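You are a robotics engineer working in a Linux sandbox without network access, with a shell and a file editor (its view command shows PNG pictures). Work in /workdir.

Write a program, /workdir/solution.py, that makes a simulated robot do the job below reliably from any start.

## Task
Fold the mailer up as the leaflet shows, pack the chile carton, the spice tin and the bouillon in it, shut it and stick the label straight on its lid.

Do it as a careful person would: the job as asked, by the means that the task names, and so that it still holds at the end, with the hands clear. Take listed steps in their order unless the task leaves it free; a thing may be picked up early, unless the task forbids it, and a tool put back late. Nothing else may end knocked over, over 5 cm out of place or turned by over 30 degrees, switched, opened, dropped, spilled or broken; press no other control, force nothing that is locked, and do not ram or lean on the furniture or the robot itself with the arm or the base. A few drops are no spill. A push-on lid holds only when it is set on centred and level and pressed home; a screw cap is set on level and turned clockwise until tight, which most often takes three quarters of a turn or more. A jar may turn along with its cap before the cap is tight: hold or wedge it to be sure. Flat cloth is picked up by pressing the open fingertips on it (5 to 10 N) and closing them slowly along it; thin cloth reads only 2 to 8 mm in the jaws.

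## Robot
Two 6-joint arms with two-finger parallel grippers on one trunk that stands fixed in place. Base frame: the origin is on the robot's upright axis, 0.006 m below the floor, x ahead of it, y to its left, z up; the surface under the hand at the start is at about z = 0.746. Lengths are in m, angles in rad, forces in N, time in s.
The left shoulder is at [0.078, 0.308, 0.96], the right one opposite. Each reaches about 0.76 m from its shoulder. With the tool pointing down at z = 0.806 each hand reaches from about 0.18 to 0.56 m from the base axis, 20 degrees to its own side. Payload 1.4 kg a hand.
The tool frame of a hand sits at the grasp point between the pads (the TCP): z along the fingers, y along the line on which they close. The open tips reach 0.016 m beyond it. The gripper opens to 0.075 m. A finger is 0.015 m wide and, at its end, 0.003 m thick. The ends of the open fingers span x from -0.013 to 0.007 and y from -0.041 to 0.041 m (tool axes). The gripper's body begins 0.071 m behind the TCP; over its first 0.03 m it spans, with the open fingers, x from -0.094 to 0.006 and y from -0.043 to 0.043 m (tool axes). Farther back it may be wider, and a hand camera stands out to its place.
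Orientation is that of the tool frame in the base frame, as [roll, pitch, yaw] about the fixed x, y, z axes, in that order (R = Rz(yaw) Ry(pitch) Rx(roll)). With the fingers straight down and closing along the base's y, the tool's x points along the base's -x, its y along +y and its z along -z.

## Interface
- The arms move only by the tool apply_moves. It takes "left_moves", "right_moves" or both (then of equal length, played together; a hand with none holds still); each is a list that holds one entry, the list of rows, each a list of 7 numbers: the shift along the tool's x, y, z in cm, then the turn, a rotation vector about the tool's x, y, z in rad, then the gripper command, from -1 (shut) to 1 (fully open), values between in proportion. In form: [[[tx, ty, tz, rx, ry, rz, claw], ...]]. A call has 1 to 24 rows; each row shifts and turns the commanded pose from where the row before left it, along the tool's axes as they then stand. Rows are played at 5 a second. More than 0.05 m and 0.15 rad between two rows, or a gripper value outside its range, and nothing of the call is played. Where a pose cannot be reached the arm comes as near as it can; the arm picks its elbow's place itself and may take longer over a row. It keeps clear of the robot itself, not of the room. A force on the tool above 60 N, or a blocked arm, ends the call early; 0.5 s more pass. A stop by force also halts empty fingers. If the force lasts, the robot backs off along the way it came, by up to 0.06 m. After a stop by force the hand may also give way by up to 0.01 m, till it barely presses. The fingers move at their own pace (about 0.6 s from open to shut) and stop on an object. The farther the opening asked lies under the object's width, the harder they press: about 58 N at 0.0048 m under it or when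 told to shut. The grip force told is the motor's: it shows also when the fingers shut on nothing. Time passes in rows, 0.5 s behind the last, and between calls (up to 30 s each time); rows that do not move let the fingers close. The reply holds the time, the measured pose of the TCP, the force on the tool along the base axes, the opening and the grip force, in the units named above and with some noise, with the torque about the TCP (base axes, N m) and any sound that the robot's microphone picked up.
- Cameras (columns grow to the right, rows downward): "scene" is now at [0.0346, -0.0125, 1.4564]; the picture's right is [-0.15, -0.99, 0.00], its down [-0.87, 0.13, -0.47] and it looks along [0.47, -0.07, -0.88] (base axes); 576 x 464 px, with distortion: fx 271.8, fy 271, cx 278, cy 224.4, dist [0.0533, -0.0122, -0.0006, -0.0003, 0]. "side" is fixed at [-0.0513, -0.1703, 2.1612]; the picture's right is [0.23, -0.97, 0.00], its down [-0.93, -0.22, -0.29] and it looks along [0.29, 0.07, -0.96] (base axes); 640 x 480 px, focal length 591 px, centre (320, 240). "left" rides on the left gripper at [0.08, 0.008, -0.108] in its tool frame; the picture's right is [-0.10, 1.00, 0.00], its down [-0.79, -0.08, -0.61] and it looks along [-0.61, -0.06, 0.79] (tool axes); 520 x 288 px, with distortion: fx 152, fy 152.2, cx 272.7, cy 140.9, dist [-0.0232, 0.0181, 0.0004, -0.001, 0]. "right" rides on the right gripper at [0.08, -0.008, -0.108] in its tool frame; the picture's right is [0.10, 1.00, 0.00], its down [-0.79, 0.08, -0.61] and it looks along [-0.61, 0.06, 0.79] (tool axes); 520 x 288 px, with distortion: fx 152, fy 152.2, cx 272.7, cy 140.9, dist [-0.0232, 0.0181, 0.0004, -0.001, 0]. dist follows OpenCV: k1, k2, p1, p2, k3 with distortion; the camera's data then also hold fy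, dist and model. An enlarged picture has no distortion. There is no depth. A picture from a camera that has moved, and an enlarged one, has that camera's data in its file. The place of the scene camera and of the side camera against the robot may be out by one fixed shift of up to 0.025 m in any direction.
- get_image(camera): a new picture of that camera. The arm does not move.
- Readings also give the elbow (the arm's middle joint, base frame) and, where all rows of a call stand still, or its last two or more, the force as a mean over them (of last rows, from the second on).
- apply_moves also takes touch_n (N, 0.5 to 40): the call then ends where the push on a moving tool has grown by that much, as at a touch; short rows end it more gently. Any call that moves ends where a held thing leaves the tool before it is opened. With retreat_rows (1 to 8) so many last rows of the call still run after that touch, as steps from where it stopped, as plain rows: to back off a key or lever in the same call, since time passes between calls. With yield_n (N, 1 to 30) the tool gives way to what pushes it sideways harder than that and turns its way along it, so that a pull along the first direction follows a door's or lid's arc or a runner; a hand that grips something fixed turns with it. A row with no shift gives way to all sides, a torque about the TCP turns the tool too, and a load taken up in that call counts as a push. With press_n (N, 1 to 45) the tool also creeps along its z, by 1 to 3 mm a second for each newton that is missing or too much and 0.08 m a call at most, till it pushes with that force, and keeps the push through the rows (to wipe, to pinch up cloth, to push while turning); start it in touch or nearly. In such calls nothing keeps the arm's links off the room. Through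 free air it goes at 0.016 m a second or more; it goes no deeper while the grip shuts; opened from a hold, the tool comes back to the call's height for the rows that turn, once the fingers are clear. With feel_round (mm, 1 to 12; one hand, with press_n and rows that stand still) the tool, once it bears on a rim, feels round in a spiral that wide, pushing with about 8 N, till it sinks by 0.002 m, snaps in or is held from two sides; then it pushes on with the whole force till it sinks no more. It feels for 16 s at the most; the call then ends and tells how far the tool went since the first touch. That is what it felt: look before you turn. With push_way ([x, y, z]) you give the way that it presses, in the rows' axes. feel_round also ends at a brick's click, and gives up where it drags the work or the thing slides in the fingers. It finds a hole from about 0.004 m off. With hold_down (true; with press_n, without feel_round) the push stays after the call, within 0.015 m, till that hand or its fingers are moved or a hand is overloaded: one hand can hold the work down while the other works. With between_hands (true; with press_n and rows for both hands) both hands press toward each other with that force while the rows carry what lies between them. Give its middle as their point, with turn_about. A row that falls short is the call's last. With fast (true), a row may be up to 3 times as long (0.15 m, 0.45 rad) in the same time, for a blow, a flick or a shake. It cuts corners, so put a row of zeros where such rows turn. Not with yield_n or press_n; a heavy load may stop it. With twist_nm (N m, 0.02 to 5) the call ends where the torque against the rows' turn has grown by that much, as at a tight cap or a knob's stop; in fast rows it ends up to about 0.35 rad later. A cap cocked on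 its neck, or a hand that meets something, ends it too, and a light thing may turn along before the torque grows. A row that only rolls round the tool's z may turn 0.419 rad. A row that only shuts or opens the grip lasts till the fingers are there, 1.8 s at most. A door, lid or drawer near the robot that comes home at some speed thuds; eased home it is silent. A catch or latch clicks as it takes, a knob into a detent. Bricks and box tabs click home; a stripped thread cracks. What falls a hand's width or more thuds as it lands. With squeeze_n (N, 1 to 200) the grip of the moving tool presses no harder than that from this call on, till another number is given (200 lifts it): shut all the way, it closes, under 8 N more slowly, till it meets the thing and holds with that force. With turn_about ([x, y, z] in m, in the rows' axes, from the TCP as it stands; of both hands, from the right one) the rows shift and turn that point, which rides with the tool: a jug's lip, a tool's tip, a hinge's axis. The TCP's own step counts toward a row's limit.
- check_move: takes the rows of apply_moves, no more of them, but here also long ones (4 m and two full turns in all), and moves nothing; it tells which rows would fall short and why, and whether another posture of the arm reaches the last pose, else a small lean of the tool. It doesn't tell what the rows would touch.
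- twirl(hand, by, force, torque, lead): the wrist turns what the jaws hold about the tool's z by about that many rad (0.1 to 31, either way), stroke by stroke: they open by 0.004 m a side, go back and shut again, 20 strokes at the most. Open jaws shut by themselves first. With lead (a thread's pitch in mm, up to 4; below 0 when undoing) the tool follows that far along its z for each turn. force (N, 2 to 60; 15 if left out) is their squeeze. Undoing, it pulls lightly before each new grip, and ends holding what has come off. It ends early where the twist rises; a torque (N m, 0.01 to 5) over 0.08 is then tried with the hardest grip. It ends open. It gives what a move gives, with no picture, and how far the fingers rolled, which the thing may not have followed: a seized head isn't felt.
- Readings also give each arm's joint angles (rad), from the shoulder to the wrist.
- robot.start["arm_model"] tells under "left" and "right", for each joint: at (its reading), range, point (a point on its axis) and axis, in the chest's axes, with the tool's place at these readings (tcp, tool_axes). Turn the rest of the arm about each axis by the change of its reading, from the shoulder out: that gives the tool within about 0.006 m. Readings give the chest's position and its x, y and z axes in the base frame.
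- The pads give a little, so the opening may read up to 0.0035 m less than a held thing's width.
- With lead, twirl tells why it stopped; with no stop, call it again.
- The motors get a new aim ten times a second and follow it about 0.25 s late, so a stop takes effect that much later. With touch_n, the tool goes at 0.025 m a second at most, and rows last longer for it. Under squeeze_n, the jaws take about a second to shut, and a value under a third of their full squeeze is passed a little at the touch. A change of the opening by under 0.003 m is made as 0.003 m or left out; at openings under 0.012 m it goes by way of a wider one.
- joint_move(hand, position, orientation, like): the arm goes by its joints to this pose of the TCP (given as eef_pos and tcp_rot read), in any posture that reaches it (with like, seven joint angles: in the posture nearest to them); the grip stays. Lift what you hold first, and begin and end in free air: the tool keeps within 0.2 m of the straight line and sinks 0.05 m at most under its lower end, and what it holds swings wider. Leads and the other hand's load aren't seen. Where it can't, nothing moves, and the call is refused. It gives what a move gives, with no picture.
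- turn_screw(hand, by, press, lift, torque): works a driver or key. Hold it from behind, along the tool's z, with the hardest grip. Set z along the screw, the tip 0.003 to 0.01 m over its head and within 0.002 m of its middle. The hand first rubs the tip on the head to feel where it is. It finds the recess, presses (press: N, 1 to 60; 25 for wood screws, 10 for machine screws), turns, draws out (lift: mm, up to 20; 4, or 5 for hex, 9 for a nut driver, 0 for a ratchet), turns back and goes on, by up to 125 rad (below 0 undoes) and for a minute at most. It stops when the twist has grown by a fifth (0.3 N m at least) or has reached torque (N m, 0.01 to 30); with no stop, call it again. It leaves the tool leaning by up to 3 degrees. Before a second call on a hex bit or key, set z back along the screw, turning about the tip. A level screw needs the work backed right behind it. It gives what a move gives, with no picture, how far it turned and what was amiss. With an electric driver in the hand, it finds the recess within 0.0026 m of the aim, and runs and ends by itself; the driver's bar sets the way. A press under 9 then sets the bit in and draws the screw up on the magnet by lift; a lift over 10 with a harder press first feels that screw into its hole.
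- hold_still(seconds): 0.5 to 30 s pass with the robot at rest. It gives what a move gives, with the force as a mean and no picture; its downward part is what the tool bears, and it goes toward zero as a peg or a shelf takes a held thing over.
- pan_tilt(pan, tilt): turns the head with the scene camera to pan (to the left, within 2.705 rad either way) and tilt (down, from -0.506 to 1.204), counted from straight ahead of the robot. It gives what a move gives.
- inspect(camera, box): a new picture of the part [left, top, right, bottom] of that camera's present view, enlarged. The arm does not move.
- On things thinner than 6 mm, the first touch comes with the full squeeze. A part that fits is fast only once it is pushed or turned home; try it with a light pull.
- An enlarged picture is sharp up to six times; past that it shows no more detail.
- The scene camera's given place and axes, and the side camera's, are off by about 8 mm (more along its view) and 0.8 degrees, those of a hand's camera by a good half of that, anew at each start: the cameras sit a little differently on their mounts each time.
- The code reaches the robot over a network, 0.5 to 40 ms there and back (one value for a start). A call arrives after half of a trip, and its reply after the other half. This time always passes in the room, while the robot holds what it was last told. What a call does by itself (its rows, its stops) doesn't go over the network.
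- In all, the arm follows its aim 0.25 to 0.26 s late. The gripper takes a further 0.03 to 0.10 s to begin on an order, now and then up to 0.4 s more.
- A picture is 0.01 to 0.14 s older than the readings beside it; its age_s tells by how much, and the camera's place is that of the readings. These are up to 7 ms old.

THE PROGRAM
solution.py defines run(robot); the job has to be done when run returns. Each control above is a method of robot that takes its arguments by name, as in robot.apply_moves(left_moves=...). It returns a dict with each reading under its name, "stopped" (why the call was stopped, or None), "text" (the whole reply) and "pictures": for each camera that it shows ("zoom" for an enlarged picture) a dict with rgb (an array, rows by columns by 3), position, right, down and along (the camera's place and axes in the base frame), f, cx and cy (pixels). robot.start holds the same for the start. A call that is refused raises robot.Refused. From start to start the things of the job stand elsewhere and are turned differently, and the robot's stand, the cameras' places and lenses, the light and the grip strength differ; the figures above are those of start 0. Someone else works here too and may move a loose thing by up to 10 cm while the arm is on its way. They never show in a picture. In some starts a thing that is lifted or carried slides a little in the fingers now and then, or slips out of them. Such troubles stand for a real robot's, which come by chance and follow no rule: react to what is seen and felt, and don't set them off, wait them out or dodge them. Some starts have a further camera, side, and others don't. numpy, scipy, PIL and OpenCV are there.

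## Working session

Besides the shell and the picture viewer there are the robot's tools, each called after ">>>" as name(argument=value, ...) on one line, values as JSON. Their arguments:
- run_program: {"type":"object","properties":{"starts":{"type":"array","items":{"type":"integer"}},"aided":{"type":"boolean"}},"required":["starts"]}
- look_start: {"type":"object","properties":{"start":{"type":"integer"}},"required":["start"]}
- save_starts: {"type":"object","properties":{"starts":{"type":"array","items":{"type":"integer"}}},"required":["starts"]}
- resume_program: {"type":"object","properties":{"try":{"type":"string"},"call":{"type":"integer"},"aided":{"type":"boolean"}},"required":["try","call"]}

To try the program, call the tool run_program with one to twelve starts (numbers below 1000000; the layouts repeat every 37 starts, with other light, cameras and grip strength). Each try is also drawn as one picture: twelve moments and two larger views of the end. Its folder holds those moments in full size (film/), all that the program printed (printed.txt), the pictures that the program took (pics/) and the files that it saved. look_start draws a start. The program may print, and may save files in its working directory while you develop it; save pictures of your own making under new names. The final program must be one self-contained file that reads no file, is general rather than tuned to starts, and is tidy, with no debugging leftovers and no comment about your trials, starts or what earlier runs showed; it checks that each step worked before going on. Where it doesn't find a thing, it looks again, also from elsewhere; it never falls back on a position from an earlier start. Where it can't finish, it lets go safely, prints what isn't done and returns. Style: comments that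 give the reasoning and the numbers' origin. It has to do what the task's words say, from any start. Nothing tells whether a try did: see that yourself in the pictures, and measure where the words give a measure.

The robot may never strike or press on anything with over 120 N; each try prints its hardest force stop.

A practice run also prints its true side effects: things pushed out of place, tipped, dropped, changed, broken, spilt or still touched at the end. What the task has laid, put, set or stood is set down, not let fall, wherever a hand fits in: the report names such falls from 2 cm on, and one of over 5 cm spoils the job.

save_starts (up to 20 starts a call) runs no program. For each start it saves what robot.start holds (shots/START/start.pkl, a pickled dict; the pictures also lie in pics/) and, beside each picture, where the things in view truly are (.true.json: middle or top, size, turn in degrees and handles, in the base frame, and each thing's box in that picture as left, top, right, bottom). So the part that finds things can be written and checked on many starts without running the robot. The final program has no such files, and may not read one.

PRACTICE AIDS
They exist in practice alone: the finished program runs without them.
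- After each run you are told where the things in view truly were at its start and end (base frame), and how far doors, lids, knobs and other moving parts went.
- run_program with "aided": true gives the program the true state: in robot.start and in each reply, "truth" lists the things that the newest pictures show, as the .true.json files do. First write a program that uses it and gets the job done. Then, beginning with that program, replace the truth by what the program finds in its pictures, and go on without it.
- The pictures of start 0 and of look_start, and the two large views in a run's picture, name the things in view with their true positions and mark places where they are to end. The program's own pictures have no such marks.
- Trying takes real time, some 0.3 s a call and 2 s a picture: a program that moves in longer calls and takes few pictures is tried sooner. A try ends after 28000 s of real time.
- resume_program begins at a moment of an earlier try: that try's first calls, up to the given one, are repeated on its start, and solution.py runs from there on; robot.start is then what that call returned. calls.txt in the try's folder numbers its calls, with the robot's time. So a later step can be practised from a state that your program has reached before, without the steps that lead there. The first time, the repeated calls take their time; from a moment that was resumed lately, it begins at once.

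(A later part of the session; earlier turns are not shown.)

```bash
cd /workdir; for s in 28 25 2; do echo "== $s"; grep -E "by_front_wall|play|roll|look|>>|FAIL|!!" runs/084_start$s/log.txt | awk '/by_front_wall/{p=1} p' | head -24 | cut -c1-135; done
```

```text
== 28
294 by_front_wall l-65,-74,35 e-3,-6,-5 f0,0,2 |
295 by_front_wall l-65,-74,35 e-1,-1,-4 f0,0,1 w2.2/34 | MAI420,104,732/-86/0
296 by_front_wall l-66,-70,32 e-1,-1,-2 f0,-2,17 w2.2/35 | MAI421,103,732/-86/0 F88
300 play l-67,-69,55 e-6,-2,-5 f0,1,-1 w2.2/35 r249,1,18 e0,-1,-2 f1,0,1 | MAI418,105,754/-85/9 F84 Lo5 Lt1.4 Li1.1
301 play r216,1,16 e0,-2,-2 f1,1,1 | MAI418,106,754/-85/9
302 play l-67,-69,32 e-7,-9,-2 f-8,-5,21 w2.4/36 r199,0,39 e0,-1,-4 f2,3,-2 | MAI413,111,732/-84/0 F89 Lo0.8 Ro12 Rt15 Ri14
304 play r183,1,123 e-3,-1,2 f-1,0,-1 | MAI414,111,732/-84/0 Ro0.0 Rt31 Ri-1.1
305 play l-67,-69,32 e-7,-8,-2 f-6,-1,21 w2.2/34 |
308 look 0.98 -1.2,0.4/-0.7 Ro0+6 Ri30-8 Rw1-4
319 by_front_wall l-62,-69,36 e-4,-8,-5 f0,1,2 |
320 by_front_wall l-62,-69,36 e-3,-3,-4 f0,0,2 w2.2/35 | MAI417,109,732/-85/0
321 by_front_wall l-65,-71,32 e-2,-1,-2 f1,-1,16 w2.2/35 |
325 play l-65,-70,55 e-4,-3,-4 f0,2,-2 w2.2/35 r249,-1,18 e1,1,-1 f1,0,1 | MAI413,108,755/-84/9 Lo5
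326 play r208,-1,49 e0,0,-5 f0,2,-1 |
327 play l-65,-70,32 e-4,-9,-1 f-7,-2,20 w2.2/35 r181,-1,56 e0,-4,-5 f1,3,-2 | MAI407,113,732/-84/0 F90 Lo0.8 Ro9 Rt54 Ri6
329 play r166,-1,136 e-5,-1,-2 f0,0,-1 | Ro0.0 Rt41 Ri-0.3
330 play l-65,-70,32 e-5,-8,-1 f-5,-2,20 w2.2/35 |
333 look 0.98 -1.4,0.8/-0.6 Ro0+8 Ri40-10 Rw1-5
364 by_front_wall l-62,-69,36 e-4,-6,-4 f1,0,1 |
365 by_front_wall l-62,-69,36 e-2,-2,-4 f0,0,1 w2.2/35 | MAI410,112,732/-84/0
366 by_front_wall l-64,-70,32 e-2,-2,-2 f0,-2,18 w2.2/35 |
370 play l-64,-69,55 e-5,-1,-3 f1,2,-2 w2.2/35 r249,-7,18 e0,-3,-1 f0,0,1 | MAI408,113,756/-84/9 F83 Lo5
371 play r202,-7,59 e0,-4,-3 f0,0,-2 |
372 play l-64,-69,32 e-7,-9,-2 f-7,-3,20 w2.2/35 r176,-7,59 e-4,-4,-2 f1,3,-1 | MAI401,120,732/-83/0 F90 Lo0.8 Ro8 Rt66 Ri4
== 25
383 by_front_wall l-33,-75,35 e-4,-5,-5 f0,0,2 |
384 by_front_wall l-33,-75,35 e-1,-1,-3 f0,-1,2 w2.4/33 | MAI400,37,737/-89/0
385 by_front_wall l-34,-70,33 e-1,-3,-2 f0,-1,16 w2.4/32 | MAI402,37,737/-88/0 F87
389 play l-35,-70,61 e-3,0,-3 f1,2,-1 w2.4/33 r249,-3,18 e1,-2,-2 f1,0,1 | MAI401,36,763/-88/10 F82 Lo5 Lt1.9
390 play r213,-3,18 e1,-2,-2 f1,3,-1 |
391 play l-35,-70,33 e-5,-10,-2 f-6,-2,19 w2.5/33 r196,-3,41 e2,-1,1 f3,2,-2 | MAI393,44,737/-87/0 F89 Lo0.7 Ro12 Rt17 Ri14
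393 play r180,-3,125 e-3,-1,2 f0,0,-2 | MAI394,43,737/-87/0 Ro0.1 Rt29 Ri-1.1
394 play l-35,-70,33 e-5,-9,-2 f-5,-1,19 w2.4/32 | MAI394,42,737/-87/0
397 look 0.98 -1.2,1.1/-0.5 Ro0+4 Ri28-5 Rw67+4
plan r side_roll y=-29 back=22 | Rw:28 (2s)
410 by_front_wall l-36,-70,36 e-2,-7,-4 f0,0,2 |
411 by_front_wall l-36,-70,36 e1,-2,-3 f0,0,2 w2.4/33 | MAI396,41,737/-87/0
412 by_front_wall l-36,-70,33 e0,-3,-2 f-1,-1,18 w2.4/32 | MAI397,40,737/-87/0
416 play l-38,-70,61 e-4,-1,-3 f1,1,-1 w2.4/33 r249,-3,18 e1,-4,-1 f0,0,1 | MAI396,40,762/-87/10 F82 Lo5
417 play r207,-3,49 e1,-1,-1 f1,3,-1 | MAI396,39,762/-87/10
418 play l-37,-70,33 e-4,-8,-2 f-5,-2,19 w2.4/32 r182,-3,56 e-1,-4,3 f2,2,-1 | MAI389,45,737/-86/0 F90 Lo0.7 Ro9 Rt54 Ri6
420 play r167,-3,135 e-2,-1,2 f-1,0,-2 | Ro0.0 Rt38 Ri-0.3
421 play l-37,-70,33 e-4,-9,-2 f-4,-1,19 w2.4/33 |
424 look 0.98 -0.8,1.1/-0.6 Ro0+7 Ri38-8
plan r side_roll y=-30 back=20 | Rw:29 (2s)
437 by_front_wall l-35,-70,36 e-4,-4,-4 f0,0,1 |
438 by_front_wall l-35,-70,36 e-1,-1,-4 f0,-1,1 w2.2/33 |
439 by_front_wall l-36,-69,32 e-1,-4,-2 f-2,-1,16 w2.4/32 |
443 play l-36,-69,60 e-3,1,-3 f2,2,-1 w2.4/33 r249,-3,18 e0,-4,-2 f0,-1,1 | MAI393,40,762/-86/10 F82 Lo5
== 2
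plan l by_front_wall x=65 lean=38 | Lfe:6 tuck:9 (3s)
342 by_front_wall l-65,-77,34 e-2,-11,-4 f0,0,0 |
343 by_front_wall l-65,-77,34 e0,-4,-1 f0,-1,1 w2.6/34 | MAI412,75,735/-92/0
344 by_front_wall l-65,-72,35 e-1,-2,-3 f1,0,11 w2.6/34 | MAI414,74,735/-92/0 F86
348 play l-66,-72,57 e-5,-4,0 f0,2,-1 w2.6/33 r249,-3,18 e-1,-3,-1 f1,0,4 | MAI407,75,761/-92/10 F82 Lo5 Lt1.7 Li1.4
349 play r220,-3,13 e3,1,-2 f2,-2,1 | MAI407,77,761/-92/10
350 play l-66,-72,35 e-6,-15,-3 f-5,-1,16 w2.6/34 r204,-3,36 e0,2,2 f2,3,-1 | MAI398,83,735/-91/0 F91 Lo0.8 Ro19 Rt10 Ri9
352 play r187,-3,120 e-3,2,2 f0,0,-1 | MAI398,81,735/-91/0 Ro48 Rt6 Ri1.6
353 play l-66,-72,35 e-5,-15,-3 f-3,-2,17 w2.6/34 |
356 look 0.99 0.1,1.8/-0.1
359 play r74,159,247 e-1,2,0 f1,-3,-1 | B85 lid1.5 tuck1.5
362 look 0.99 0.6,1.9/0.0 Ri7+3
plan r side_roll y=-24 back=23 | Rw:27 (3s)
364 roll_and_lock r86,-24,66 e3,-1,-4 f3,-2,3 | MAI399,81,735/-91/0 Rbe94 Ro90 Rt30 Ri62
365 roll_and_lock r89,-24,13 e-13,9,42 f6,-6,23 w44.4/26 | MAI406,87,735/-88/0 Rfe105 Rbe91 Rt9 Ri99
>> While trying to fold the right outer wall and the back wall: the inner wall has caught on an ear.
372 look 0.98 Ri74-4
plan r side_roll y=-30 back=23 | Rw:27 (3s)
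plan l by_front_wall x=60 lean=38 | Lfe:1 tuck:18 (3s)
380 by_front_wall l-60,-71,36 e-2,-7,-2 f-1,0,2 |
381 by_front_wall l-60,-71,36 e0,-2,-1 f0,0,1 w2.6/34 | MAI414,82,735/-90/0
382 by_front_wall l-61,-71,35 e-2,-3,-3 f1,-1,12 w2.6/34 |
384 look 0.98 0.5,1.6/-0.3 Ro56-6 Ri74-3
387 play r74,158,248 e-2,0,-1 f1,-5,-1 | MAI411,81,735/-91/0 B85 lid1.5
```

```bash
cd /workdir; for d in runs/08[34]_*; do echo -n "${d:5:3}/${d:14} "; awk '/by_front_wall/{exit} {for(i=1;i<=NF;i++) if($i ~ /^(Rfe|Rbe|Lfe|Lbe|F|B)[0-9]+$/ && $0 !~ /look/){k=$i; gsub(/[0-9]/,"",k); v=$i; gsub(/[^0-9]/,"",v); a[k]=v}} END{printf "%s,%s,%s,%s F%s B%s | ",a["Rfe"],a["Rbe"],a["Lfe"],a["Lbe"],a["F"],a["B"]}' $d/log.txt; done; echo; for s in 28 25; do awk '/by_front_wall/{exit} /back_wall/{p=1} p' runs/084_start$s/log.txt | grep -v recheck | grep -E "fe|be" | tail -12 | cut -c1-130; done
```

```text
083/0 92,86,92,89 F81 B75 | 083/11 91,87,96,90 F76 B76 | 083/18 91,90,96,88 F83 B75 | 083/20 ,,, F B | 083/22 92,88,94,90 F81 B74 | 083/23 92,88,94,90 F79 B71 | 083/28 73,87,97,89 F80 B76 | 083/3 92,88,95,90 F77 B72 | 083/5 99,88,92,89 F82 B76 | 083/7 95,89,93,89 F82 B76 | 083/8 92,88,97,89 F81 B73 | 083/9 92,89,94,89 F80 B76 | 084/12 99,86,96,88 F74 B75 | 084/19 92,88,92,89 F82 B73 | 084/2 90,90,98,88 F74 B72 | 084/20 93,86,96,89 F80 B72 | 084/24 94,87,95,90 F80 B76 | 084/25 72,77,96,90 F76 B74 | 084/26 92,86,95,89 F80 B68 | 084/27 92,88,94,90 F81 B73 | 084/28 73,90,95,89 F79 B73 | 084/33 92,89,94,89 F72 B74 | 084/35 95,86,95,89 F77 B76 | 084/9 82,90,97,89 F80 B76 | 
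230 attempt l-159,65,127 e0,0,-4 f0,1,-2 | MAI416,106,732/-86/0 B84 Lbe-2.9
plan r ear_push out=34 back=23 spin=81 last_out=24 last_back=10 last_spin=34 | Rfe:8 (4s)
plan r ear_push out=55 back=25 spin=17 last_out=27 last_back=28 last_spin=-71 | Rw:3 Rbe:9 (4s)
249 attempt r118,-21,81 e-1,0,-1 f0,0,-1 | F79 Rfe92
plan r ear_push out=52 back=31 spin=6 last_out=23 last_back=28 last_spin=-71 | Rw:4 Rbe:8 (4s)
256 attempt r118,21,82 e-1,-2,0 f0,0,-1 | F82 B73 Rfe73 Rbe90
274 attempt l-118,-22,84 e0,2,0 f1,0,-1 | F79 Lfe95
282 attempt l-118,26,89 e1,1,-3 f0,0,-1 | MAI422,103,732/-86/0 Lbe89
272 attempt l-161,69,127 e1,-1,3 f3,-2,1 | MAI403,162,737/-89/0 B84 Lbe-3.8 Rbe-3.8
plan r ear_push out=46 back=35 spin=-44 last_out=30 last_back=23 last_spin=88 | label feeder:17 Rw:9 Rbe:9 (6s)
305 attempt r118,-21,82 e-1,2,3 f0,0,-1 | F79 Rfe90
plan r ear_push out=46 back=35 spin=-44 last_out=26 last_back=23 last_spin=88 | label feeder:25 Rw:9 Rbe:9 (5s)
312 attempt r118,22,83 e0,0,3 f0,0,-2 | MAI415,67,737/-88/0 LAB564,-147,810/-47/0 B74 lid-1.2 Rfe72 Rbe77 Rw67
362 attempt l-118,-26,88 e1,2,1 f0,0,-1 | Lfe96
369 attempt l-118,26,89 e0,1,-1 f0,0,-1 | Lbe90
```

```bash
cd /workdir && grep -E "Rw[0-9]{2}" runs/084_start2/log.txt | head -3 | cut -c1-140; grep -B3 -m1 -E "Rw[3-9][0-9]" runs/084_start2/log.txt | head -3 | cut -c1-140; for d in runs/08[34]_*; do echo -n "${d:5:3}/${d:14} "; grep -m2 "roll_and_lock r" $d/log.txt | sed -E 's/^[0-9]+ roll_and_lock //; s/ f-?[0-9]+,-?[0-9]+,-?[0-9]+//; s/MAI[^ ]* //' | tr '\n' ' '; echo; done | head -18; W=125 ./lg 2 388 470 | grep -vE "recheck|by_front_wall|^plan" | head -24
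```

```text
245 attempt r118,21,81 e0,1,0 f0,0,-1 | MAI415,105,735/-89/0 Rbe27 Rw72
366 insist r89,-24,98 e-1,6,-1 f0,1,0 | MAI406,86,735/-89/0 Rfe90 Rbe88 Ro56 Rt18 Ri56 Rw69
391 attempt travel | MAI412,86,735/-90/0 F87 Ro81 Rt9 Ri20 Rw96
234 look 0.98 0.7,1.6/-0.1
237 attempt r118,-22,83 e0,0,0 f-1,0,-1 | F78 Rfe90
plan r ear_push out=37 back=35 spin=-65 last_out=39 last_back=21 last_spin=104 | Rw:12 Rbe:16 (5s)
083/0 r86,-9,66 e0,1,-5 | Rbe91 Ro90 Rt74 Ri13 r89,-9,13 e-1,3,2 | Rt98 Ri55 
083/11 r86,-7,66 e-2,-5,-3 | Rbe90 Ro90 Rt73 Ri13 r89,-7,13 e-1,-2,0 | Rt98 Ri56 
083/18 r86,-7,66 e-2,0,-1 | Ro90 Rt72 Ri13 r89,-7,13 e-1,3,7 | Rt98 Ri52 
083/20 
083/22 r86,-7,66 e-1,0,-5 | Rbe90 Ro90 Rt75 Ri13 r89,-7,13 e-2,2,5 | Rt99 Ri52 
083/23 r86,1,66 e0,-2,-4 | Rbe97 Ro90 Rt73 Ri14 r89,1,13 e0,0,1 | B86 Rbe90 Rt99 Ri56 
083/28 
083/3 r86,-19,66 e-3,-4,-2 | Rbe94 Ro90 Rt70 Ri14 r89,-19,13 e-2,-1,3 | B86 Rbe90 Rt99 Ri53 
083/5 r86,-19,66 e1,-2,-2 | Rbe91 Ro90 Rt71 Ri13 r89,-19,13 e-2,0,2 | Rfe92 Rt99 Ri53 
083/7 r86,-14,66 e-1,-1,-2 | Ro90 Rt72 Ri13 r89,-14,13 e-1,2,3 | Rt99 Ri53 
083/8 r86,-7,66 e-3,0,-1 | Rbe90 Ro90 Rt72 Ri13 r89,-7,13 e-2,2,7 w33.4/2 | Rt99 Ri54 
083/9 r86,-18,66 e-2,-1,-4 | Ro90 Rt74 Ri13 r89,-18,13 e-1,0,3 | Rt99 Ri55 
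084/12 r86,-23,66 e-4,-1,0 | Rbe90 Ro90 Rt69 Ri13 r89,-23,13 e-3,2,8 | Rfe93 Rt99 Ri50 
084/19 r86,-4,66 e-2,-2,-2 | Rbe91 Ro90 Rt71 Ri14 r89,-4,13 e-2,1,3 | Rt98 Ri54 
084/2 r86,-24,66 e3,-1,-4 | Rbe94 Ro90 Rt30 Ri62 r89,-24,13 e-13,9,42 w44.4/26 | Rfe105 Rbe91 Rt9 Ri99 
084/20 r86,-20,66 e-3,-2,-3 | Rbe90 Ro90 Rt71 Ri13 r89,-20,13 e-3,0,2 | Rt99 Ri50 
084/24 r86,-6,66 e1,-2,-3 | Rbe91 Ro90 Rt72 Ri13 r89,-6,13 e-1,1,4 | Rfe90 Rt98 Ri53 
084/25 
390 look 0.98 0.0,1.9/-0.2 Ro56-6 Ri74-3
travel strain attempt r 0,56,56 Ri:56
391 attempt travel | MAI412,86,735/-90/0 F87 Ro81 Rt9 Ri20 Rw96
392 roll_and_lock r79,-24,51 e31,16,18 f11,-4,17 | MAI413,99,735/-87/0 Rfe112 Rbe94 Ro91 Rt29 Ri-14 Rw112
393 roll_and_lock r89,-24,13 e5,25,55 f10,-6,27 | MAI418,106,735/-84/0 Rt34 Rw116
>> While trying to fold the right outer wall and the back wall: the inner wall has caught on an ear.
394 insist r89,-24,98 e20,8,-10 f2,0,-2 | MAI415,103,738/-87/2 F91 Rfe93 Rt17 Ri3.4
395 insist travel | MAI413,99,735/-88/0 F88 B71 lid0.2
396 insist l-60,-69,120 e1,7,7 f0,0,-1 | MAI413,93,735/-89/0 F84
400 look 0.98 Ro90-45 Ri20+15 Rw116-44
place 40,9,-88
412 look 0.99 -0.3,1.9/-0.3 B71+2 Ro90-42 Ri20+10 Rw116-44
413 attempt travel | MAI409,93,735/-89/0 Rw72
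415 play r74,159,247 e-1,1,-3 f1,-5,-2 | MAI406,91,735/-90/0 B86 lid3.2
418 look 0.98 0.0,1.9/-0.1 B86+2 Ro90-41 Ri20+9
419 attempt travel | Ro51 Ri9
420 roll_and_lock r86,-27,66 e-1,-2,-2 f2,-3,2 | MAI408,96,735/-89/0 F87 Ro90 Rt27 Ri61
421 roll_and_lock r89,-27,13 e-18,9,43 f6,-7,21 w44.8/26 | MAI415,104,735/-86/0 Rfe100 Rt7 Ri99
>> While trying to fold the right outer wall and the back wall: the inner wall has caught on an ear.
422 insist r89,-27,98 e-3,5,0 f0,0,0 | MAI415,104,735/-87/0 Rfe90 Rbe88 Ro57 Rt18 Ri55 Rw69
423 insist travel | MAI414,103,735/-87/0 B71 lid2.0
424 insist l-62,-69,119 e2,5,6 f0,-1,-2 | MAI414,102,735/-87/0 F84
place 41,7,-88
440 look 0.98 Ro57-3
```

```bash
cd /workdir; for d in runs/08[34]_*; do echo -n "${d:14}: "; grep -m2 -A1 -E "plan r ear_push.*Rbe" $d/log.txt | tail -2 | sed -E 's/plan r ear_push //; s/[a-z_]+=//g; s/\([0-9]+s\)//; s/^[0-9]+ attempt.*\|//; s/(MAI|LAB|lid|tuck)[^ ]* //g' | tr '\n' ' '; echo; done | grep -v ": $"; grep -E "CAR|chile" runs/084_start35/log.txt | grep -vE "recheck" | cut -c1-120 | head -12;  grep -E "picked_up|put_in|set_aside" runs/084_start24/log.txt | grep -E " w5[0-9]| w4[89]" | cut -c1-120 | head -12
```

```text
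28: 52 11 45 41 30 -62 | Rw:2 Rbe:7   B76 Rfe73 Rbe87 
12: 41 -5 -22 49 34 -44 | Rbe:4 Rw:4  396 hold l-48,-11,3 e-1,0,1 f0,0,3 | MAI399,145,733/-86/0 
2: 37 35 -65 39 21 104 | Rw:12 Rbe:16   Rbe27 Rw72 
25: 46 35 -44 26 23 88 | label feeder:25 Rw:9 Rbe:9   B74 Rfe72 Rbe77 Rw67 
28: 52 31 6 23 28 -71 | Rw:4 Rbe:8   F82 B73 Rfe73 Rbe90 
33: 52 9 37 44 32 -47 | Rw:4 Rbe:7   B74 Rbe89 
1 survey travel | MAI319,-77,732/-129/0 CAR525,228,740/-115/0 TIN315,189,739/25/0 BOU526,-418,739/47/0 LAB338,-520,806/-
plan l back_wall_push ahead=7 last_ahead=5 down=0.6 | table:5 chile carton:7 B:2 (4s)
plan l back_wall_push ahead=8 last_ahead=5 down=0.6 | table:6 chile carton:4 B:2 (4s)
369 picked_up l-277,124,5 e1,-2,-2 f0,-2,1 w44.9/9 | CAR524,229,740/-115/0
370 picked_up l-277,124,30 e1,-3,-4 f0,0,-2 w43.6/9 | CAR524,229,764/-115/1
372 put_in travel | CAR403,-23,831/1/16
376 put_in l-54,2,47 e-4,0,-3 f3,2,-1 w43.6/9 | CAR402,5,781/1/16
380 put_in l-54,2,19 e3,2,6 f-1,0,0 w43.6/9 | CAR405,0,761/2/15
381 put_in l-54,2,18 e5,3,6 f0,0,1 w43.6/9 | CAR406,-2,761/2/15
382 put_in l-57,2,18 e3,0,0 f3,2,-1 w43.6/9 | CAR402,2,755/1/15
383 put_in l-57,2,14 e3,1,4 f0,-1,1 w43.6/9 | CAR403,2,755/1/15
384 put_in l-57,2,14 e3,1,4 f-1,-1,1 | CAR403,4,743/2/0
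```

```bash
cd /workdir && for d in runs/0{59,60,72,80,82,83,84}_*; do x=$(grep -E "^[0-9]+ (picked_up|put_in|pick|take)[a-z_]* .* w[3-5][0-9].*CAR" $d/log.txt | head -2 | grep -oE "w[0-9.]+/[0-9]+" | tr '\n' ' '); [ -n "$x" ] && echo -n "${d:6:2}/${d:14} $x| "; done; echo; grep -E "picked_up|put_in|set_aside" runs/084_start24/log.txt | head -7 | cut -c1-120; for r in 060 072 080; do grep -h -A1 "job.move(arm, \[at\])" runs/${r}_start1/solution.py | grep grip; done
```

```text
59/31 w50.5/11 w50.5/11 | 60/2 w53.3/10 w53.3/10 | 60/31 w50.5/11 w50.5/11 | 60/4 w50.7/6 w50.7/6 | 60/6 w52.5/6 w52.2/6 | 72/1 w52.6/10 w51.1/8 | 72/11 w50.6/11 w50.6/11 | 72/13 w51.0/6 w51.0/7 | 72/2 w53.3/10 w53.3/10 | 72/4 w50.7/6 w50.7/6 | 72/5 w51.6/9 w51.6/10 | 72/7 w58.5/7 | 72/8 w51.4/9 w51.4/9 | 72/9 w51.6/11 w51.6/12 | 80/1 w52.2/13 w52.2/14 | 80/10 w51.5/14 w51.5/14 | 80/12 w51.7/10 w51.7/10 | 80/14 w51.0/13 w51.0/14 | 80/15 w50.7/13 w50.7/13 | 80/17 w52.5/9 w52.2/13 | 80/2 w51.1/11 w51.1/11 | 80/21 w51.2/15 w51.2/15 | 80/26 w51.0/14 w51.0/14 | 80/34 w50.9/12 w50.9/12 | 82/16 w50.9/13 w50.9/13 | 82/2 w51.1/11 w51.1/10 | 82/21 w51.2/16 w51.2/16 | 82/23 w51.4/12 | 82/25 w51.0/11 w51.0/12 | 82/26 w51.0/14 w51.0/14 | 82/28 w50.9/12 w50.9/13 | 82/34 w50.9/11 w50.9/12 | 83/0 w50.6/11 w50.6/12 | 83/11 w50.6/11 w50.6/12 | 83/18 w50.4/10 w50.4/9 | 83/22 w51.1/12 w51.1/13 | 83/23 w51.4/12 w51.4/12 | 83/28 w51.0/13 w51.0/12 | 83/3 w50.2/10 w50.2/11 | 83/5 w51.2/9 w51.2/9 | 83/7 w53.3/12 w53.3/11 | 83/8 w51.2/14 w51.2/14 | 83/9 w51.4/14 w51.4/14 | 84/12 w51.2/11 w51.2/10 | 84/19 w50.8/10 w50.4/9 | 84/2 w51.1/11 | 84/20 w50.5/9 w50.5/9 | 84/24 w47.9/9 w47.8/10 | 84/25 w51.0/12 w51.0/12 | 84/26 w51.0/13 w51.0/14 | 84/27 w50.7/10 w50.7/10 | 84/28 w51.0/12 w51.0/13 | 84/33 w51.0/13 w51.0/14 | 84/35 w44.9/9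 w43.6/9 | 84/9 w51.4/14 w51.4/14 | 
125 picked_up l-221,164,25 e0,-5,-11 f0,2,1 |
128 picked_up l-221,164,5 e0,-1,2 f0,-2,1 |
129 picked_up l-221,164,5 e1,-2,0 f0,0,2 w47.9/9 | CAR573,178,750/-30/0
130 picked_up l-221,164,30 e1,-4,-6 f0,0,-2 w47.8/10 | CAR571,179,767/-30/1
131 set_aside travel | CAR538,318,769/31/1
132 set_aside l-363,123,4 e0,-2,-1 f0,0,1 w47.8/10 | CAR540,319,751/32/1
133 set_aside l-363,123,89 e-1,2,-4 f0,0,-1 | CAR540,319,750/32/0
    job.grip(arm, 9)
    job.grip(arm, 9)
    job.grip(arm, 15)
```

```bash
cd /workdir && for s in 2 7; do grep -B4 -m1 "left the tool.*\|put_in.*left" <(grep -E "picked_up|put_in|set_aside|pick" runs/072_start$s/log.txt) | cut -c1-150; done; echo; for d in runs/08[0234]_*; do n=$(grep -E "^!! [0-9]+ (put_in|set_aside|picked_up)" $d/log.txt | grep -c "left the tool"); [ $n -gt 0 ] && echo -n "${d:6:2}/${d:14}:$n "; done; echo; W=140 ./lg 26 640 | grep -E "draw|>>|FAIL|easiest" | head -12; grep -n "squeeze_n\|\.grip(" src/*.py | cut -c1-110
```

```text
124 set_aside l-472,183,91 e-2,0,-3 f-1,1,-1 | CAR426,525,742/-176/0
331 picked_up l-400,-70,6 e1,-2,-1 f0,1,1 |
332 picked_up l-400,-70,6 e1,-2,-2 f1,0,1 w50.3/7 | TIN384,434,742/-30/0
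333 picked_up l-400,-70,31 e0,0,-1 f0,0,-2 w50.3/7 | TIN385,435,767/-30/0
!! 334 set_aside stopped in row 16 (left hand): the held thing left the tool; the commanded pose is now the measured one
264 picked_up l-392,-187,7 e2,-2,-4 f0,0,1 |
265 picked_up l-392,-187,7 e3,-2,-4 f0,0,1 w63.4/10 | CAR310,293,740/145/0
281 picked_up l-392,-186,7 e6,-8,-4 f-1,-2,5 |
282 picked_up l-392,-186,7 e4,-3,-4 f-1,0,2 w58.5/7 | CAR310,290,740/141/0
!! 283 picked_up stopped in row 4 (left hand): the held thing left the tool; the commanded pose is now the measured one

80/34:2 82/2:1 83/11:1 
646 draw_along r393,-85,74 e-3,-31,1 f-1,-4,14 |
647 draw_along r394,-55,74 e-5,-59,2 f1,-9,12 |
648 draw_along r396,-48,74 e-8,-65,1 f-2,-8,12 |
649 draw_along r399,-42,74 e-11,-71,2 f-2,-10,10 |
650 draw_along r402,-36,74 e-13,-76,2 f-2,-11,10 |
651 draw_along r394,-55,148 e-1,0,-1 f0,1,-1 | LAB252,-368,814/-93/0 FEE285,-369,776/-93/0
664 draw_along r393,-85,74 e-4,-32,1 f-1,-5,14 |
665 draw_along r394,-55,74 e-6,-60,2 f0,-9,13 |
666 draw_along r397,-48,74 e-10,-66,2 f-2,-9,12 |
667 draw_along r401,-42,74 e-13,-72,2 f-2,-10,10 |
668 draw_along r404,-36,74 e-16,-78,3 f-3,-11,10 |
669 draw_along r394,-55,148 e-1,2,-1 f0,1,-1 |
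src/45_move.py:193:        self.move(arm, [Step(arm.goal, rows=5)], squeeze_n=force)
src/49_packs.py:38:    job.grip(arm, 15)
src/49_place.py:91:    job.grip(arm, 35)
src/50_fold.py:159:    job.grip(arm, 35)
src/50_fold.py:211:    job.grip(right, 30)
src/50_fold.py:386:        if job.hands.move({arm: step}, rest=5, squeeze_n=force):     # the robot may take t
src/60_lid.py:21:        job.grip(arm, 30)
src/65_label.py:116:    job.move(arm, steps[4:5], rest=5, squeeze_n=20)
```

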